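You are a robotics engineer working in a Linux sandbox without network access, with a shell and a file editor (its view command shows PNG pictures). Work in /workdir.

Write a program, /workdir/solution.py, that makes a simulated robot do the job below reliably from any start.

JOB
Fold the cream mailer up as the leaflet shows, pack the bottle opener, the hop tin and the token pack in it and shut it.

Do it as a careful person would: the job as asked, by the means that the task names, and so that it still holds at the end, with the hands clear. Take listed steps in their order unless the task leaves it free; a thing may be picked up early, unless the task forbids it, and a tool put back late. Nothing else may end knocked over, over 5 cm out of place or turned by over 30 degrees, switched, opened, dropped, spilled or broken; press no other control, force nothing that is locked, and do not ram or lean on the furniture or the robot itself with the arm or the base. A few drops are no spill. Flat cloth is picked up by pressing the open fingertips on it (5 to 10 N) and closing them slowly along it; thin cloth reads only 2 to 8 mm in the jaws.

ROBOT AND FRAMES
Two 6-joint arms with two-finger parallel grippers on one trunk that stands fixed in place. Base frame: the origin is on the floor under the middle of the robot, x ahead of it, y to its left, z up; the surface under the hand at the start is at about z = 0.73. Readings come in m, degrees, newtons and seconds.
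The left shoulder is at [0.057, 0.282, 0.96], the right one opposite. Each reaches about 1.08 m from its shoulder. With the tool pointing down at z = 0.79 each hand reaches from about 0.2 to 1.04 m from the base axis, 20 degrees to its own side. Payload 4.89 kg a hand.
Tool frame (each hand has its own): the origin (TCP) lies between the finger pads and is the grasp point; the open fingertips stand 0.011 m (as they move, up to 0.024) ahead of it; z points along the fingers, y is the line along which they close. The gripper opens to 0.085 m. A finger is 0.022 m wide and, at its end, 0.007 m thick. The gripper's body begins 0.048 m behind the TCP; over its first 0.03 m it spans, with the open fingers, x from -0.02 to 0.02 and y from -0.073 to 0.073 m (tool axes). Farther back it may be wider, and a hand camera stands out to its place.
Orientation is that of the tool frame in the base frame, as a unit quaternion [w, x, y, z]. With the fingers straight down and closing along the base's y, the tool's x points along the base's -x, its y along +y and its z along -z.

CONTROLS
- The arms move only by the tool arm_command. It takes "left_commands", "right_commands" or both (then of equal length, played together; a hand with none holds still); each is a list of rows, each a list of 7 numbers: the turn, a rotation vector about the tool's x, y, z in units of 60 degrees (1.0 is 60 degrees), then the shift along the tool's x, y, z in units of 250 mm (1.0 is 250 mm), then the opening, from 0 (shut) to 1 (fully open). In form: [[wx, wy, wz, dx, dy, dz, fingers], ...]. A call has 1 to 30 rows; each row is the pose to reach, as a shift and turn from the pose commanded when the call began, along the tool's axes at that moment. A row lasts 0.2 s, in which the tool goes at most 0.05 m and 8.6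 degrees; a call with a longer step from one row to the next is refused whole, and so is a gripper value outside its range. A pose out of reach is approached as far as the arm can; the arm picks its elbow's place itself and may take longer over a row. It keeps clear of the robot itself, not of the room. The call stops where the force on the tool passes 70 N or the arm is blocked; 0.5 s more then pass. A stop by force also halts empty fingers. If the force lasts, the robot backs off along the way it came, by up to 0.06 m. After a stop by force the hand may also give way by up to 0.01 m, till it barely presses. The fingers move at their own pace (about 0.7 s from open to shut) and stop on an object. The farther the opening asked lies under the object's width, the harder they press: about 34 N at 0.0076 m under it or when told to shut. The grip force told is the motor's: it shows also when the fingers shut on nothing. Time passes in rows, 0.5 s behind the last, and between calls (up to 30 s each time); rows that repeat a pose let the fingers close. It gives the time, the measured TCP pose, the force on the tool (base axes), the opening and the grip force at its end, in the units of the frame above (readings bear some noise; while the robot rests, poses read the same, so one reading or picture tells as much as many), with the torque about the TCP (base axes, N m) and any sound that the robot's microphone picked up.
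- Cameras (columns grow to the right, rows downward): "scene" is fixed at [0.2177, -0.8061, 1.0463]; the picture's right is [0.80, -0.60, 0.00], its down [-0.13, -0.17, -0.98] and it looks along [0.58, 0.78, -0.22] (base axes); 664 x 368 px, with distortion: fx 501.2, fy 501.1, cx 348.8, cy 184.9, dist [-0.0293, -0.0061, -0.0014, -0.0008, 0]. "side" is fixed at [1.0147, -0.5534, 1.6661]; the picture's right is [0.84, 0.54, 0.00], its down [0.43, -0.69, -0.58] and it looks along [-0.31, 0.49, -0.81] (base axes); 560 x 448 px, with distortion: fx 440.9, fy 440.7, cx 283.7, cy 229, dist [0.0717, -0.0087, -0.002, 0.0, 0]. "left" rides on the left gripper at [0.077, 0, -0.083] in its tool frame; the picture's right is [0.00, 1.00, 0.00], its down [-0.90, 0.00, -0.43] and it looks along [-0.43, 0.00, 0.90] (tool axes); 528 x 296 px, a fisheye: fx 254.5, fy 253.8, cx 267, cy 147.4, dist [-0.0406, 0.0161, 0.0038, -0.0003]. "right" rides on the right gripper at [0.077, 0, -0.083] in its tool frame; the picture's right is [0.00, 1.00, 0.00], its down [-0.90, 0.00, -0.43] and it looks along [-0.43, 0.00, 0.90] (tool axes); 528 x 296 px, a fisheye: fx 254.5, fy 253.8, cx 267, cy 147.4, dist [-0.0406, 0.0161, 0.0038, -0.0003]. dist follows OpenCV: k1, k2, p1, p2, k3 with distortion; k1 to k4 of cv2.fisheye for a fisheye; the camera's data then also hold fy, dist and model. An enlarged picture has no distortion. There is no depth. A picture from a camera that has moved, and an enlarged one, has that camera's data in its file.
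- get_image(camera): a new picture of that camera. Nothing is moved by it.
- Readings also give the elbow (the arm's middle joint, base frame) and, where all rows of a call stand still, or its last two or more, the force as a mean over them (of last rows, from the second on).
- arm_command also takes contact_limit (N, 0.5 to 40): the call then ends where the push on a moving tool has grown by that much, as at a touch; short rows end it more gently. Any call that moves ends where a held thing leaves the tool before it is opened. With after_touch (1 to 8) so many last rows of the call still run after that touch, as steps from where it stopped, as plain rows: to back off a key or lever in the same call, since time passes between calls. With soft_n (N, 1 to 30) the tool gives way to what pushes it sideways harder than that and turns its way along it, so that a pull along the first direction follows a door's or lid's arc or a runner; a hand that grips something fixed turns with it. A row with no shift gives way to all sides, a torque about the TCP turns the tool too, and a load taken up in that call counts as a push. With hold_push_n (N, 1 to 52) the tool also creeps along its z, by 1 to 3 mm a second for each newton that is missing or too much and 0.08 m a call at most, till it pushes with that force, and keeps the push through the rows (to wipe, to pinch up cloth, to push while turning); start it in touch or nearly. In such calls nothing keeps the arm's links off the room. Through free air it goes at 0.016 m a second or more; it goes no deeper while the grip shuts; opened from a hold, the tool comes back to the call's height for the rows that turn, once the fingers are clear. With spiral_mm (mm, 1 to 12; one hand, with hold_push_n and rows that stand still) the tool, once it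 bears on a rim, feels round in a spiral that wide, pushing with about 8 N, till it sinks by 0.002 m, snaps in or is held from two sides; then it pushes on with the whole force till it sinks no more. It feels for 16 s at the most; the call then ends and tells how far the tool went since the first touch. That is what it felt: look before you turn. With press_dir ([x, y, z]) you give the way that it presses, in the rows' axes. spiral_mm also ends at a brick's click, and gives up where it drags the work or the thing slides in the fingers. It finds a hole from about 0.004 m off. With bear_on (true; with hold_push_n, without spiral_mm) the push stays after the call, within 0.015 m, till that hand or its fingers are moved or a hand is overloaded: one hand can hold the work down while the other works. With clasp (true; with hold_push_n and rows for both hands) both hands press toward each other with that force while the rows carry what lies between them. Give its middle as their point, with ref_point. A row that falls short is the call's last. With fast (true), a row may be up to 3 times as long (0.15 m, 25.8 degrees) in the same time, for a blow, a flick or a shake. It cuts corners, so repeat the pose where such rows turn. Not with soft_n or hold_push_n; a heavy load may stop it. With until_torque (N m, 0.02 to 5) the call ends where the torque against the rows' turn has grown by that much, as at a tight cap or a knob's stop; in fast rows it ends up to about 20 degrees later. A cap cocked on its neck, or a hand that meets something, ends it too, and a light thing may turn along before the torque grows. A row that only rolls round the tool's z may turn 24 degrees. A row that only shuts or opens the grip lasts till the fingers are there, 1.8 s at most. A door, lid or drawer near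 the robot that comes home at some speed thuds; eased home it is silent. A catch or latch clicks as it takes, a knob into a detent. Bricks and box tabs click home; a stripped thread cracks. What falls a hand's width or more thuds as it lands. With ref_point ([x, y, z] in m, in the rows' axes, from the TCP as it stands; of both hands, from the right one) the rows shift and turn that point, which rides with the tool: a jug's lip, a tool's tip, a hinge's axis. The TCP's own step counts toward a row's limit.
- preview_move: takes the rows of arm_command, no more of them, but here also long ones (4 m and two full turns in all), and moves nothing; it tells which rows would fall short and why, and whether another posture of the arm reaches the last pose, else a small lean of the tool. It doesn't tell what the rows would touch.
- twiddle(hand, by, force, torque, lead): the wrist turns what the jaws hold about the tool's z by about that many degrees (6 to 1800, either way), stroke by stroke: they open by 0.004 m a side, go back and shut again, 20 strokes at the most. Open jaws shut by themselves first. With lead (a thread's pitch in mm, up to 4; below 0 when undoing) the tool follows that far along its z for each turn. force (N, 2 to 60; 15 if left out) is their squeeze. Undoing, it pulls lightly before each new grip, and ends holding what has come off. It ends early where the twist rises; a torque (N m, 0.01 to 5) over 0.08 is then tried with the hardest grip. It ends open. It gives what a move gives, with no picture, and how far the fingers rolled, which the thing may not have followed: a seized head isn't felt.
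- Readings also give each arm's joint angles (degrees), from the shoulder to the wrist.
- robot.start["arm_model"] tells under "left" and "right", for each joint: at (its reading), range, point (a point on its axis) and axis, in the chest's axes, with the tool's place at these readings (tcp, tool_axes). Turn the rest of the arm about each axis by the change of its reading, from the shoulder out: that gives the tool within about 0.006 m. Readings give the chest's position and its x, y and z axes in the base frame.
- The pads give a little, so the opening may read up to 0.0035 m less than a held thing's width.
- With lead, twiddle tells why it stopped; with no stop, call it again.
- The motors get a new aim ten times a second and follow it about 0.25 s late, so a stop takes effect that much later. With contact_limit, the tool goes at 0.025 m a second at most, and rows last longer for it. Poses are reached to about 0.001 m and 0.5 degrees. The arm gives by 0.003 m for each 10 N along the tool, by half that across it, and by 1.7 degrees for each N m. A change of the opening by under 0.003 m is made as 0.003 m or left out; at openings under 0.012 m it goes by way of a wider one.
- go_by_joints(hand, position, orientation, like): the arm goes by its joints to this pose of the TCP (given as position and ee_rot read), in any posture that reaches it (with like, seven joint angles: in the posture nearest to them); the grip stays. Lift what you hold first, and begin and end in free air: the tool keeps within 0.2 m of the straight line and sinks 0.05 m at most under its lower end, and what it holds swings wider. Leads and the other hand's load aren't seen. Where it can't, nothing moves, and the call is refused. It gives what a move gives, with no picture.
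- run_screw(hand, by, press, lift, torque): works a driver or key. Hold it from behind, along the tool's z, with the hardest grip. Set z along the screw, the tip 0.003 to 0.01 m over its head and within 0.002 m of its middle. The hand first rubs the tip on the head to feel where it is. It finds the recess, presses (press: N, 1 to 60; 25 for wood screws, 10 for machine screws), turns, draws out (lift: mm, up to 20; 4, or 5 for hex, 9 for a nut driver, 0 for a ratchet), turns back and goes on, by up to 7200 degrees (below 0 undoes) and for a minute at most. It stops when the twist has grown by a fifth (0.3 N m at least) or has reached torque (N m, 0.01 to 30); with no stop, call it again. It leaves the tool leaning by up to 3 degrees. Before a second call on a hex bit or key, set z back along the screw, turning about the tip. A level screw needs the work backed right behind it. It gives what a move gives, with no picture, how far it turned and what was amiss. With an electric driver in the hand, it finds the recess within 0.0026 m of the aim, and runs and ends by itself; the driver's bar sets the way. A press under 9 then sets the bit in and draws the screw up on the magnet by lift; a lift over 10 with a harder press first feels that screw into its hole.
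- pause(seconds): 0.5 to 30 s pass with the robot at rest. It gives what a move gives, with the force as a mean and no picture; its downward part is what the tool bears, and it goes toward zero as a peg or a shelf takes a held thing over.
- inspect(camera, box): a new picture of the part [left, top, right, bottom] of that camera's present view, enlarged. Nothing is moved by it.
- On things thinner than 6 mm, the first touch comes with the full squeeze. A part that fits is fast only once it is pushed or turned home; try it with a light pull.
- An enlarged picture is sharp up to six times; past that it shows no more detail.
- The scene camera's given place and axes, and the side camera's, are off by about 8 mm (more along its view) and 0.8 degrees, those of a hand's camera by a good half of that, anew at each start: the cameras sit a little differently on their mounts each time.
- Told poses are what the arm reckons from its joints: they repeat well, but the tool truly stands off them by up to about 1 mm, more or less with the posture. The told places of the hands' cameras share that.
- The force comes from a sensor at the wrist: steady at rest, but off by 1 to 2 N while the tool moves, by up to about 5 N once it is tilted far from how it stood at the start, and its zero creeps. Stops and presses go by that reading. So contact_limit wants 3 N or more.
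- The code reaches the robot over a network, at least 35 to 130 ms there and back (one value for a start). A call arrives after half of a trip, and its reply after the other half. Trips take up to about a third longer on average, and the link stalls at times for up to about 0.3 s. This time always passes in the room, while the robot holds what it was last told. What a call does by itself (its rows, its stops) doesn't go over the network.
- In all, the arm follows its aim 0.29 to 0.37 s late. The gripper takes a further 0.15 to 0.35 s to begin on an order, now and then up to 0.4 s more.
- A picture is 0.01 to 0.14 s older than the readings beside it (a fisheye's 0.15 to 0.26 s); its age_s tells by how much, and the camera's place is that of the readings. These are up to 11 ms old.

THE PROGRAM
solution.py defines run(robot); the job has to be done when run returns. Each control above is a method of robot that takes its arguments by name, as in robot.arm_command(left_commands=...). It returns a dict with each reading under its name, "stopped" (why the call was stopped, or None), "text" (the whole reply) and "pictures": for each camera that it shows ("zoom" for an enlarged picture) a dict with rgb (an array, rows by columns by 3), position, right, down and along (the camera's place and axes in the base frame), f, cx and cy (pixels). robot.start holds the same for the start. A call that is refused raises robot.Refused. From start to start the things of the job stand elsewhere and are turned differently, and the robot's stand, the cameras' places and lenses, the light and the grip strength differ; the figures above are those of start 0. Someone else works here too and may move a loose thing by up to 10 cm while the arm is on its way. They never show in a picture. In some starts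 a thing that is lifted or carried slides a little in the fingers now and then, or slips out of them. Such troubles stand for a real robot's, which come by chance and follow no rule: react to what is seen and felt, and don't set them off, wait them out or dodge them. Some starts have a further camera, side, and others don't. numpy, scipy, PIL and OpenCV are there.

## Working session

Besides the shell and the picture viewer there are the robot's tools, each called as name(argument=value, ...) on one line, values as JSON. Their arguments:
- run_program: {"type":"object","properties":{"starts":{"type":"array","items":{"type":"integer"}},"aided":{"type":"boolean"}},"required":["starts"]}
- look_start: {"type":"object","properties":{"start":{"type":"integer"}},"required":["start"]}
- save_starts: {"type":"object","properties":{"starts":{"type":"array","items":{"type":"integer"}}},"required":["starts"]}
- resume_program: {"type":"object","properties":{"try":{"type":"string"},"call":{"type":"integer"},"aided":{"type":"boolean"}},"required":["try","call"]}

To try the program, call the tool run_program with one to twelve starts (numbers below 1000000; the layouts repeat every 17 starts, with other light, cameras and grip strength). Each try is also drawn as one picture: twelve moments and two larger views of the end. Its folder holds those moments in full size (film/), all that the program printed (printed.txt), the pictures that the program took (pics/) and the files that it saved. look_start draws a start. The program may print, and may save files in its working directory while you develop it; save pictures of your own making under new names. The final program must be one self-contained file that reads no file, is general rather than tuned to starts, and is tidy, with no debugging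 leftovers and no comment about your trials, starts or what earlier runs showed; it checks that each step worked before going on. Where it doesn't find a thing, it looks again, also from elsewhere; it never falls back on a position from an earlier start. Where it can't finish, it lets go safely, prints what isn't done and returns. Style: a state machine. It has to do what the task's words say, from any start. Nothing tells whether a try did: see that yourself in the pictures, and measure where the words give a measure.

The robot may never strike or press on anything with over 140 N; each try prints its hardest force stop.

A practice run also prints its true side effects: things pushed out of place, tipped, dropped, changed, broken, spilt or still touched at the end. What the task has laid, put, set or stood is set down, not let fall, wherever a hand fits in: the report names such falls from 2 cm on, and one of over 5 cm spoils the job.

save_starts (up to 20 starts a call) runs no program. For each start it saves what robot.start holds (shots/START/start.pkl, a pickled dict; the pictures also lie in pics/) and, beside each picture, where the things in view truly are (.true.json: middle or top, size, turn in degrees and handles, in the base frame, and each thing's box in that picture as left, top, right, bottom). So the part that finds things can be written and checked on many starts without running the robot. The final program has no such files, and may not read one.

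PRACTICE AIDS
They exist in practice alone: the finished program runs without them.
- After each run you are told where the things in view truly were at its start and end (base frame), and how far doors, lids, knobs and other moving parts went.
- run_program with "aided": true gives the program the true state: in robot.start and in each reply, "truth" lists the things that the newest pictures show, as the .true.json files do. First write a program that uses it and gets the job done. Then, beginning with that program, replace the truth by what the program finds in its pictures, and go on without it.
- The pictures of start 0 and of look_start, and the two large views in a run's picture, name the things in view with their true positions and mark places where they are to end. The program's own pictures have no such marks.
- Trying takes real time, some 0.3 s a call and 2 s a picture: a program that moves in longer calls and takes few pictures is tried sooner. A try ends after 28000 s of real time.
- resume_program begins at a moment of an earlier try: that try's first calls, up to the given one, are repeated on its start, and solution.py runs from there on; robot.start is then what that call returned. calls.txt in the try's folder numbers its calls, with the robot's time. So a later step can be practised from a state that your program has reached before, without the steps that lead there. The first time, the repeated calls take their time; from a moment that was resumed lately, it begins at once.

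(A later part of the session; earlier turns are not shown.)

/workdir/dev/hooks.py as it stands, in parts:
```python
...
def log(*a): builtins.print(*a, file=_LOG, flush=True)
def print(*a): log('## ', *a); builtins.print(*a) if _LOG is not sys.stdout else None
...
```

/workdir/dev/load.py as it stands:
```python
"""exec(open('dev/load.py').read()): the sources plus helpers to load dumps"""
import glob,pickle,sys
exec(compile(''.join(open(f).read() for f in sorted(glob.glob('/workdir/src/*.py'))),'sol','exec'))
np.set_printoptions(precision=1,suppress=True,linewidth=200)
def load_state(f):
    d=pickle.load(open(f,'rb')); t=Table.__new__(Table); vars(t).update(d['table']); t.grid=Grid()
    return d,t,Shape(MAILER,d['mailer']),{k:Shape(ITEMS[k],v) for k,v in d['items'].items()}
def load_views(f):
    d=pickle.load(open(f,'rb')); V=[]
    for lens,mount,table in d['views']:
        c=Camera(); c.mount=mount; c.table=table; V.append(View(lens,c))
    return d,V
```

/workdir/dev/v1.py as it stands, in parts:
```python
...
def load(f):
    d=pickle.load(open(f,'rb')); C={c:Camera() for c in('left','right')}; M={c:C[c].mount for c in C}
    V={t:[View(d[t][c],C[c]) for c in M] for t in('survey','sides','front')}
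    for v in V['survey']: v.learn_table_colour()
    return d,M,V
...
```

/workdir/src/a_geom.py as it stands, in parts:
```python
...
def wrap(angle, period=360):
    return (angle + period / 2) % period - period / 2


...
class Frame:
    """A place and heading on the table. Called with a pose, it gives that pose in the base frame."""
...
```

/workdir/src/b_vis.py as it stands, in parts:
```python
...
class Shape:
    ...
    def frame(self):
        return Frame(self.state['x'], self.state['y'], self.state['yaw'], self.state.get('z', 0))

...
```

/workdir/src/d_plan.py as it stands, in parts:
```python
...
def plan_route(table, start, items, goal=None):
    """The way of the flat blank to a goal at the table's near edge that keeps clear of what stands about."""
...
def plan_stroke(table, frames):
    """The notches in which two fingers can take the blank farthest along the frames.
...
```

```bash
cd /workdir; sed -i 's/if abs(int(re.search(r.\[+-\]\\d+\$.,k).group(0)))>4\]/if k[0] not in "ti" and abs(int(re.search(r"[+-]\\d+$",k).group(0)))>4]/; s/if re.search(.thud|crack|left the.,l)/if re.search("thud|crack",l) or "left the" in l and not re.search("side|lid",m.group(2))/' dev/brief.py; python3 dev/brief.py 034
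```

```text
034_start205 0:surv 12:cleaawaypack 26:aligblan 38:raisfronwall 48:raisbackwall 70:foldears-1 86:foldears1 102:rollsidewall1 128:rollsidewall-1 152:packopener 168:pushhomeopener 175:packpack 190:pushhomepack 197:packtin 212:creaflap <opener [-7.8, -1.7, -10.0]> 225:creawing1 237:creawing-1 <opener [-7.9, -2.8, -9.8]> 249:shutlid {0.58 -5.2,-0.1,-0.4 } 271:None [The mailer is folded, packed and shut.] 
   END F=89 B=91 lid=91 flap=88 eFL=90 eBL=90 oL=90 tL=87 iL=92 wL=90 eFR=90 eBR=90 oR=90 tR=90 iR=90 wR=93 
   forces {} opener[38.9 -0.2 12. ] yaw -90 tilt 0 pack[-21.1 -47.2  12. ] yaw -92 tilt 0 tin[-17.1  34.8  12. ] yaw -58 tilt 0
034_start207 0:surv 12:cleaawaypack 26:aligblan 38:aligblan 50:aligblan 62:aligblan 74:aligblan 87:raisfronwall 97:raisbackwall 119:foldears-1 135:foldears1 151:rollsidewall1 183:rollsidewall-1 213:packopener 229:pushhomeopener 236:packpack 251:pushhomepack <opener [-8.1, -2.4, -8.0]> 258:packtin <opener [-6.9, -2.9, -8.9]> 273:creaflap <opener [-8.4, -2.7, -8.6]> 286:creawing1 <opener [-8.2, -1.6, -8.8]> 298:creawing-1 <opener [-7.5, -1.9, -9.4]> 310:shutlid {0.59 -5.4,-0.4,-0.2 } 332:None [The mailer is folded, packed and shut.] 
   END F=89 B=91 lid=91 flap=89 eFL=90 eBL=90 oL=90 tL=88 iL=91 wL=92 eFR=90 eBR=90 oR=90 tR=87 iR=92 wR=92 
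   forces {} opener[37.2 -1.7 12. ] yaw -90 tilt 0 pack[-21.8 -46.6  12. ] yaw -91 tilt 0 tin[-15.8  35.4  12. ] yaw 58 tilt 0
034_start212 0:surv 12:cleaawayopener 26:cleaawaypack !32  stopped in row 7 (right hand): the held thing left the tool; ! [clear_away ['token pack']: stopped in row 7 (right hand): the held thing left the tool; the commanded pose] 36:searforpack 45:cleaawaypack 59:aligblan 71:aligblan 83:aligblan 95:aligblan 107:aligblan 119:aligblan 132:raisfronwall 142:raisbackwall 164:foldears-1 180:foldears1 196:rollsidewall1 228:rollsidewall-1 258:packopener 274:pushhomeopener 281:packpack 296:pushhomepack 303:packtin 318:creaflap 331:creawing1 <opener [-6.6, -2.8, -10.9]> 343:creawing-1 355:shutlid {0.64 -3.1,-1.1,0.2 } 377:None [The mailer is folded, packed and shut.] 
   END F=89 B=91 lid=91 flap=88 eFL=90 eBL=90 oL=90 tL=85 iL=94 wL=92 eFR=90 eBR=90 oR=90 tR=90 iR=90 wR=92 
   forces {} opener[38.8 -0.8 12. ] yaw -88 tilt 0 pack[-21.1 -47.9  12. ] yaw -90 tilt 0 tin[-16.2  35.1  12. ] yaw -61 tilt 0
034_start213 0:surv 12:cleaawaypack 26:aligblan 39:raisfronwall 49:raisbackwall 71:foldears-1 87:foldears1 103:rollsidewall1 129:rollsidewall-1 153:packopener 168:pushhomeopener 175:packpack 190:pushhomepack 197:packtin 212:creaflap 225:creawing1 237:creawing-1 249:shutlid {0.60 -4.9,-1.4,-0.3 } 271:None [The mailer is folded, packed and shut.] 
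   END F=89 B=91 lid=91 flap=89 eFL=90 eBL=90 oL=90 tL=86 iL=93 wL=92 eFR=90 eBR=90 oR=90 tR=89 iR=90 wR=92 
   forces {} opener[38.3 -1.  12. ] yaw -89 tilt 0 pack[-18.6 -46.1  12. ] yaw 88 tilt 0 tin[-17.7  35.9  12. ] yaw -135 tilt 0
034_start214 0:surv 12:cleaawayopener 26:cleaawaypack 40:aligblan <opener [-1.8, -8.9, -177.3]> 52:aligblan 64:aligblan 76:aligblan <opener [-1.9, -9.2, -177.2]> 88:aligblan <opener [-2.3, -8.8, -177.4]> 100:aligblan 112:raisfronwall 122:raisbackwall 144:foldears-1 <opener [-1.0, -10.5, -177.4]> 160:foldears1 176:rollsidewall1 <opener [-1.2, -11.6, -177.4]> 202:rollsidewall-1 226:packopener 242:pushhomeopener 249:packpack 264:pushhomepack 271:packtin 286:creaflap 299:creawing1 311:creawing-1 323:shutlid {0.59 -4.6,-0.2,-0.2 } 345:None [The mailer is folded, packed and shut.] 
   END F=89 B=91 lid=91 flap=88 eFL=90 eBL=90 oL=90 tL=86 iL=94 wL=92 eFR=90 eBR=90 oR=90 tR=88 iR=91 wR=92 
   forces {} opener[38.3 -0.8 12. ] yaw -89 tilt 0 pack[-20.8 -47.6  12. ] yaw 88 tilt 0 tin[-18.6  34.4  12. ] yaw 99 tilt 0
034_start216 0:surv 12:cleaawayopener 26:cleaawaypack 40:aligblan 52:aligblan 65:aligblan 77:raisfronwall 87:raisbackwall 109:foldears-1 125:foldears1 141:rollsidewall1 [roll_side_wall [1]: the tabs did not click home] {0.52 -0.6,0.2,-0.1 oL=1+86} 167:rollsidewall1 193:rollsidewall-1 223:packopener 238:pushhomeopener 245:packpack 260:pushhomepack <opener [-7.3, -3.7, -8.7]> 267:packtin 282:creaflap 295:creawing1 307:creawing-1 <opener [-4.9, -2.2, -5.7]> 319:shutlid {0.66 -3.9,-0.3,-0.3 } 341:None [The mailer is folded, packed and shut.] 
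   END F=89 B=91 lid=91 flap=88 eFL=90 eBL=90 oL=90 tL=85 iL=94 wL=92 eFR=90 eBR=90 oR=90 tR=93 iR=86 wR=92 
   forces {} opener[38.8 -0.3 12. ] yaw -90 tilt 0 pack[-19.4 -47.   12. ] yaw -91 tilt 0 tin[-16.  35.  12.] yaw 11 tilt 0
034_start217 0:surv 12:cleaawayopener 26:aligblan 38:aligblan 50:aligblan 62:aligblan 74:aligblan 86:raisfronwall 96:raisbackwall 118:foldears-1 134:foldears1 150:rollsidewall1 <opener [-13.4, -7.1, 179.3]> 177:rollsidewall-1 <opener [-15.2, -8.1, 179.6]> 201:packopener 216:pushhomeopener 223:packpack 238:pushhomepack <opener [-8.0, -0.9, -9.8]> 245:packtin 260:creaflap 273:creawing1 <opener [-9.1, 2.2, -9.4]> 285:creawing-1 297:shutlid {0.62 -4.9,-0.7,0.1 } 320:None [The mailer is folded, packed and shut.] 
   END F=89 B=91 lid=91 flap=88 eFL=90 eBL=90 oL=90 tL=87 iL=92 wL=92 eFR=90 eBR=90 oR=90 tR=87 iR=92 wR=92 
   forces {} opener[38.9 -0.3 12. ] yaw -89 tilt 0 pack[-20.9 -47.6  12. ] yaw -90 tilt 0 tin[-12.3  34.4  12. ] yaw -6 tilt 0
034_start218 0:surv 12:cleaawaytin 26:aligblan 38:aligblan 50:raisfronwall 60:raisbackwall 82:foldears-1 98:foldears1 114:rollsidewall1 140:rollsidewall-1 164:packopener 179:pushhomeopener 186:packpack 201:pushhomepack 208:packtin [pack ['hop tin']: the jaws missed it] 218:packtin 233:creaflap 246:creawing1 258:creawing-1 270:shutlid {0.59 -3.2,0.1,0.3 } 292:None [The mailer is folded, packed and shut.] 
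   END F=89 B=91 lid=91 flap=89 eFL=90 eBL=90 oL=90 tL=85 iL=95 wL=91 eFR=90 eBR=90 oR=90 tR=86 iR=94 wR=92 
   forces {} opener[37.5  0.3 12. ] yaw -90 tilt 0 pack[-22.7 -46.5  12. ] yaw -91 tilt 0 tin[-15.4  35.4  12. ] yaw -125 tilt 0
034_start219 0:surv 12:aligblan 24:raisfronwall 34:raisbackwall 56:foldears-1 72:foldears1 88:rollsidewall1 120:rollsidewall-1 144:packopener <opener [-4.6, 1.0, 0.2]> 159:pushhomeopener <opener [-5.9, 0.9, 2.3]> 166:pushhomeopener <opener [-6.1, -2.6, 3.3]> 173:pushhomeopener <opener [-6.3, -2.4, 3.3]> 180:pushhomeopener [Not done: packing the token pack, packing the hop tin, shutting the lid] 
   END F=89 B=89 lid=0 flap=0 eFL=90 eBL=90 oL=90 tL=87 iL=92 wL=1 eFR=90 eBR=90 oR=90 tR=92 iR=87 wR=0 
   forces {} opener[37.9  2.1 12. ] yaw -90 tilt 0 opener[37.7  2.2 12. ] yaw -89 tilt 0 opener[37.9  1.8 12. ] yaw -90 tilt 0
034_start220 0:surv 12:cleaawaypack 26:aligblan 38:aligblan 50:raisfronwall 60:raisbackwall 82:foldears-1 98:foldears1 114:rollsidewall1 146:rollsidewall-1 170:packopener 185:pushhomeopener 192:packpack 207:pushhomepack <opener [-6.1, -2.3, -9.4]> 214:packtin <opener [-6.6, -2.2, -9.1]> 229:creaflap 242:creawing1 254:creawing-1 !259  stopped in row 6 (right hand): the held thing left the tool; ! <opener [-7.0, -3.3, -8.7]> 267:shutlid {0.60 -4.5,-0.8,-0.1 } 290:None [The mailer is folded, packed and shut.] 
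   END F=89 B=91 lid=91 flap=88 eFL=90 eBL=90 oL=90 tL=86 iL=93 wL=92 eFR=90 eBR=90 oR=90 tR=92 iR=87 wR=92 
   forces {} opener[38.3  2.4 12. ] yaw -90 tilt 0 pack[-20.1 -47.2  12. ] yaw 88 tilt 0 tin[-18.4  34.8  12. ] yaw -120 tilt 0
```

```bash
cd /workdir; cat > dev/al.py <<'EOF'
exec(open('/workdir/dev/load.py').read())
for r in sys.argv[1:]:
    for dr in sorted(glob.glob('/workdir/runs/'+r)):
        L=open(dr+'/log.txt').read().split('=== '); print(dr[14:])
        for b in L:
            if 'align_blank' not in b.split('\n')[0]: continue
            n=int(b.split()[0]); d,t,m,it=load_state(dr+'/s%03d.pkl'%n); g=d['keep']['goal']
            fr=plan_route(t,m.frame,it.values(),g and Frame(*g)); st=plan_stroke(t,fr); e=st[0][-1]
            box=re.findall(r'\| (\S+) t\d+ \|',b)
            print('  %d from %d,%d,%d plan %d,%d,%d (%d/%d diag %d end %d) got %s | %s'%(n,m.frame.x,m.frame.y,wrap(m.frame.yaw),e.x,e.y,e.yaw,len(st[0]),len(fr),st[1],st[2],box[-1],' '.join(re.findall(r'float64\((\S{3})',b))))
EOF
python3 dev/al.py 034_start207 034_start212 034_start214 034_start217 030_start193 030_start187
```

```text
034_start207
  26 from 560,-2,132 plan 591,-101,86 (13/31 diag 1 end -1) got 596,-41,2,113 | 1.3 1.0
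  38 from 595,-41,113 plan 594,-101,89 (8/26 diag 1 end -1) got 604,-65,2,104 | 1.4 1.1
  50 from 604,-65,104 plan 592,-101,86 (6/24 diag 1 end -1) got 606,-77,2,99 | 1.5 0.9
  62 from 605,-77,98 plan 592,-101,87 (4/22 diag 1 end -1) got 602,-89,2,94 | 1.4 1.1
  74 from 601,-89,94 plan 481,-46,0 (21/21 diag -1 end 1) got 486,-47,2,1 | 1.2 1.2
034_start212
  59 from 602,-25,149 plan 594,-146,89 (15/33 diag 1 end -1) got 623,-76,2,127 | 0.9 0.8
  71 from 623,-75,126 plan 591,-146,86 (11/29 diag 1 end -1) got 624,-104,2,111 | 0.8 1.0
  83 from 625,-104,111 plan 592,-146,87 (7/25 diag 1 end -1) got 620,-118,2,103 | 0.9 0.9
  95 from 621,-117,103 plan 591,-146,85 (6/24 diag 1 end -1) got 613,-128,2,96 | 0.7 1.0
  107 from 613,-127,96 plan 595,-146,90 (3/22 diag 1 end -1) got 604,-135,2,94 | 1.0 1.0
  119 from 604,-134,93 plan 481,-91,0 (21/21 diag -1 end 1) got 488,-92,2,1 | 0.9 0.8
034_start214
  40 from 541,13,-52 plan 444,-69,0 (15/15 diag 1 end 1) got 467,-62,2,-25 | 1.1 1.0
  52 from 467,-61,-24 plan 444,-69,0 (6/6 diag 1 end 1) got 449,-76,2,-10 | 1.2 1.0
  64 from 449,-75,-9 plan 444,-69,0 (3/3 diag 1 end 1) got 448,-77,2,-7 | 1.2 1.2
  76 from 448,-76,-6 plan 444,-69,0 (3/3 diag 1 end 1) got 449,-76,2,-6 | 1.2 1.1
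  88 from 449,-75,-5 plan 444,-69,0 (2/2 diag 1 end 1) got 450,-74,2,-4 | 0.9 1.2
  100 from 449,-73,-4 plan 444,-69,0 (2/2 diag 1 end 1) got 450,-72,2,-4 | 1.0 1.1
034_start217
  26 from 635,-70,16 plan 536,3,0 (5/5 diag 1 end 1) got 597,-41,2,5 | 0.5 0.9
  38 from 596,-40,5 plan 536,3,0 (4/4 diag 1 end 1) got 575,-17,2,-2 | 0.5 0.8
  50 from 574,-16,-1 plan 536,3,0 (3/3 diag 1 end 1) got 566,-5,2,-5 | 0.5 1.1
  62 from 565,-5,-4 plan 536,3,0 (3/3 diag 1 end 1) got 554,0,2,-4 | 0.7 0.9
  74 from 552,0,-4 plan 536,3,0 (2/2 diag 1 end 1) got 548,2,2,-3 | 0.6 0.8
030_start193
  40 from 654,-8,-12 plan 536,-5,0 (6/6 diag 1 end 1) got 584,-9,2,-8 | 0.9 0.8
  52 from 583,-9,-8 plan 536,-5,0 (3/3 diag 1 end 1) got 553,-9,2,-3 | 1.1 0.7
  64 from 551,-9,-3 plan 536,-5,0 (2/2 diag 1 end 1) got 546,-6,2,-2 | 0.9 0.9
030_start187
  12 from 806,-88,132 plan 696,-146,86 (12/30 diag 1 end -1) got 723,-145,2,110 | 0.3 1.2
  24 from 724,-141,110 plan 697,-144,87 (6/24 diag 1 end -1) got 708,-147,2,95 | 0.3 1.2
  36 from 708,-143,95 plan 699,-144,89 (3/21 diag 1 end -1) got 703,-145,2,93 | 0.3 1.2
  48 from 703,-142,92 plan 586,-90,0 (21/21 diag -1 end 1) got 594,-90,2,1 | 0.9 1.1
```

```bash
cd /workdir; sed -n '/=== 141/,/=== 193/p' runs/034_start216/log.txt | cut -c1-170 | head -42
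```

```text
=== 141 roll_side_wall (1,)
142 t275 pinch:1238 |  | 557,-73,1,0 t0 | L-1,0,0 R0,0,0 o0.0/41.8 
143 t277 pinch:1239 |  | 558,-73,2,0 t0 | L-1,0,0 R0,0,0 o0.0/2.9 
144 t278 slide_box:1247 | F=88 | 558,-73,1,0 t0 | L-1,0,0 R-1,0,0 o0.0/2.9 
145 t281 straighten_back_wall:1333 | B=91 | 558,-73,2,0 t0 | L0,0,-1 R0,0,0 o0.0/2.9 
146 t282 straighten_back_wall:1334 |  | 558,-73,2,0 t0 | L0,0,-1 R-1,0,0 o0.0/2.9 
147 t284 roll_side_wall:1288 | B=89 | 558,-73,2,0 t0 | L0,-1,-1 R0,0,0 o0.0/2.9 
148 t285 roll_side_wall:1289 | F=76 B=88 | 560,-79,5,-1 t4 | L0,0,0 R0,0,0 o0.0/2.9 
149 t286 roll_side_wall:1290 | F=79 oL=-2 iL=-0 | 560,-80,8,-1 t1 | L0,1,0 R0,-1,0 o0.0/2.9 
150 t287 roll_side_wall:1291 | F=88 oL=1 | 560,-74,2,-1 t0 | L0,0,-1 R-1,-5,21 o0.0/3.2 
151 t290 roll_side_wall:1292 |  | 561,-73,2,-1 t0 | L0,0,-1 R-1,-4,22 o0.0/3.2 
152 t293 roll_side_wall:1294 |  | 561,-73,2,-1 t0 | L0,0,0 R-1,-4,20 o60.5/3.2 
153 t294 squeeze_side:1319 | eFL=85 | 561,-73,2,-1 t0 | L0,0,0 R-1,-5,21 o46.4/3.2 
154 t295 squeeze_side:1319 |  | 561,-73,2,-1 t0 | L0,0,0 R0,-2,19 o36.4/3.2 
155 t296 squeeze_side:1319 |  | 561,-73,2,-1 t0 | L0,0,0 R-1,-1,21 o23.8/3.2 
156 t298 squeeze_side:1319 |  | 561,-73,2,-1 t0 | L0,0,0 R0,-1,20 o10.4/3.2 
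157 t299 squeeze_side:1322 | eFL=89 | 561,-73,2,-1 t0 | L-1,0,0 R-1,-2,20 o2.9/3.2 
158 t300 roll_side_wall:1298 |  | 561,-73,2,-1 t0 | L-1,1,9 R1,-2,18 o2.9/3.2 
159 t302 roll_side_wall:1299 | eFL=83 | 561,-73,2,-1 t0 | L0,0,0 R0,-3,17 o29.9/3.2 
160 t304 roll_side_wall:1301 |  | 560,-73,2,0 t0 | L0,0,0 R0,-2,18 o0.0/3.2 
161 t306 roll_side_wall:1303 |  | 560,-73,2,0 t0 | L0,0,0 R-1,-1,19 o0.0/3.2 
162 t307 roll_side_wall:1303 |  | 560,-73,2,0 t0 | L0,0,0 R-1,-1,19 o0.0/3.2 
##  roll_side_wall [1]: the tabs did not click home
163 t309 retreat:1093 | F=85 | 560,-73,1,0 t0 | L0,0,0 R0,0,0 o0.0/16.9 
164 t310 retreat:1102 |  | 560,-73,1,0 t0 | L0,0,0 R0,0,0 o0.0/16.9 
165 t314 look:1047 |  | 560,-73,1,0 t0 | L0,0,0 R0,0,0 o0.0/0.0 
TRACK 0.52 (1.3s)  err -0.6 0.2 -0.1 F=85+0 B=86+0 oL=1+86 tL=0+106 iL=-0+96
=== 167 roll_side_wall (1,)
168 t319 pinch:1238 |  | 560,-73,1,0 t0 | L0,0,0 R0,0,0 o0.0/42.5 
169 t321 pinch:1239 |  | 561,-73,2,0 t0 | L0,0,0 R0,0,0 o0.0/2.9 
170 t322 slide_box:1247 | F=88 B=86 | 561,-73,2,0 t0 | L0,0,0 R0,0,0 o0.0/2.9 
171 t325 straighten_back_wall:1333 | B=91 | 561,-73,2,0 t0 | L0,0,-1 R0,0,0 o0.0/2.9 
172 t326 straighten_back_wall:1334 |  | 561,-73,2,0 t0 | L0,0,-1 R0,0,0 o0.0/2.9 
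173 t327 roll_side_wall:1288 | B=90 | 561,-73,2,0 t0 | L0,0,-1 R0,0,0 o0.0/2.9 
174 t329 roll_side_wall:1289 | F=76 oR=3 | 561,-74,18,0 t7 | L0,0,0 R0,0,0 o0.0/2.9 
175 t330 roll_side_wall:1290 |  | 561,-74,18,0 t7 | L0,0,-1 R0,0,0 o0.0/2.9 
176 t331 roll_side_wall:1291 | F=89 oL=10 tL=6 iL=5 oR=1 | 561,-73,2,0 t0 | L0,0,-2 R0,-1,0 o0.0/2.9 
177 t334 roll_side_wall:1292 | eFL=90 eBL=90 oL=90 tL=17 iL=13 | 561,-73,2,0 t0 | L0,2,0 R0,-2,0 o0.0/2.9 
178 t336 roll_side_wall:1294 | B=86 tL=98 iL=14 | 561,-73,2,0 t0 | L0,1,1 R0,0,0 o60.8/2.9 
179 t338 squeeze_side:1319 | iL=34 | 561,-73,2,0 t0 | L0,-1,1 R0,0,0 o46.1/2.9 
180 t340 squeeze_side:1319 | iL=48 | 561,-72,2,0 t0 | L-1,0,0 R0,0,0 o36.7/2.9 
181 t341 squeeze_side:1319 | iL=63 | 561,-72,2,0 t0 | L-2,-1,3 R1,1,0 o25.6/2.9 
```

```bash
cd /workdir && wc -l src/*.py && cat src/d_plan.py
```

```text
  208 src/a_geom.py
  373 src/b_vis.py
  104 src/c_rig.py
   99 src/d_plan.py
  122 src/e_moves.py
  590 src/f_job.py
 1496 total


# ---------------------------------------------------------------------------------------------
# Room on the table
# ---------------------------------------------------------------------------------------------

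OVERHANG = 38
ITEM_MARGIN = 12
SIDE_ROOM = [Slab([(-50, -400), (65, -400), (65, 400), (-50, 400)])]
LID_ROOM = [Slab([(170, -280), (330, -280), (330, 0), (170, 0)])]


def work_place(table, frame):
    """Where the box is folded up: square to the robot, wholly on the table and clear of the trunk."""
    return Frame(max(frame.x, table.edge + 115, 555), frame.y, 0)


def route(start, goal, pivot=None):
    """Closely spaced frames from start to goal; with a pivot, the blank turns there about its middle."""
    yaw = wrap(start.yaw)
    stops = [(start.x, start.y, yaw)]
    if pivot is not None:
        stops += [(*(pivot - 55 * turn(EZ, a)[:2, 0]), a) for a in np.linspace(yaw, 0, int(abs(yaw) / 6) + 2)]
    stops = np.array(stops + [(goal.x, goal.y, 0)])
    frames = [Frame(*stops[0])]
    for a, b in zip(stops, stops[1:]):
        count = int(np.abs((b - a) / (25, 25, 6.1)).max()) + 1
        frames += [Frame(*place) for place in np.linspace(a, b, count + 1)[1:]]
    return frames


def room_to_fold(table, frames):
    """The cells that the card and the hands sweep from the flat blank's route on."""
    grid, goal = table.grid, frames[-1]
    return (grid.covered(MAILER.values(), frames) | grid.covered(LID_ROOM, [goal])
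            | grid.covered(SIDE_ROOM, [work_place(table, goal)]))


def plan_route(table, start, items, goal=None):
    """The way of the flat blank to a goal at the table's near edge that keeps clear of what stands about."""
    grid = table.grid
    near_obstacles = grid.distance(table.obstacles) < 25
    near_items = [grid.distance(grid.covered(item.model.values(), [item.frame])) < ITEM_MARGIN for item in items]
    x = max(table.edge + 124.5 - OVERHANG, 444)
    plans = []
    for y in [goal.y] if goal else np.arange(max(table.right + 360, 375 - x), table.left - 360, 15):
        pivots = [np.array([table.edge + inset, y]) for inset in (200, 225)]
        for pivot in [None] * int(abs(wrap(start.yaw)) < 25) + pivots:
            frames = route(start, Frame(x, y, 0), pivot)
            swept = room_to_fold(table, frames[1:])
            cost = (10 * (swept & near_obstacles).sum() + 25 * sum((swept & cells).any() for cells in near_items)
                    + abs(y) * 0.3 + 1.5 * len(frames) + 60 * (pivot is not None))
            plans.append((cost, frames))
    return min(plans, key=lambda plan: plan[0])[1]


def corner_finger(end, diagonal, roll, gap, z):
    """The shut fingers in the notch between an outer wall and an ear, at one end of the flat blank."""
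    rot = aim(roll=roll)
    half = np.abs(rot[:2, :2]) @ (11, 7.5) + gap
    return tip_at((-end * diagonal * (63.5 + half[0]), end * (157 + half[1]), z), rot)


def plan_stroke(table, frames):
    """The notches in which two fingers can take the blank farthest along the frames.

    Returns the frames covered, the diagonal, the end of the blank that the left hand takes, and the roll.
    """
    strokes = []
    for diagonal in (1, -1):
        for end in (1, -1):
            count, stretch = 0, 0
            for frame in frames:
                poses = {hand: frame(corner_finger(end * hand, diagonal, 0, 0, 0)) for hand in HAND}
                spare = min(spare_reach(hand, pose) for hand, pose in poses.items())
                left, right = poses[1][0], poses[-1][0]
                if left[1] - right[1] < 120 or min(left[0], right[0]) < table.edge + 5 or spare < -115:
                    break
                count, stretch = count + 1, max(stretch, -spare)
            middle = (frames[0].yaw + frames[max(count - 1, 0)].yaw) / 2
            strokes.append((count - stretch / 10 * (count > 1), frames[:count], diagonal, end, 90 * round(middle / 90)))
    return max(strokes, key=lambda stroke: (len(stroke[1]) > 1, stroke[0]))[1:]


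def parking_place(table, needed, item, others, hand, middle):
    """The nearest free spot for an item on its hand's side of the table."""
    grid = table.grid
    radius = max(np.hypot(*slab.corners.T).max() for slab in item.model.values())
    taken = needed | ~table.top
    for other in others:
        taken |= grid.distance(grid.covered(other.model.values(), [other.frame])) < 15
    room = np.minimum(grid.distance(taken), grid.distance(table.obstacles) - 45) - radius
    cost = np.hypot(grid.x - item.frame.x, grid.y - item.frame.y) + 50 * np.maximum(35 - room, 0)
    reach = np.hypot(grid.x - arm_foot(hand)[0], grid.y - arm_foot(hand)[1])
    cost[((grid.y - middle) * hand < 0) | (reach > 830) | (room < 5)] = np.inf
    k = np.unravel_index(cost.argmin(), cost.shape)
    if np.isinf(cost[k]):
        raise Setback('no free spot on the table')
    return np.array([grid.x[k], grid.y[k]])
```

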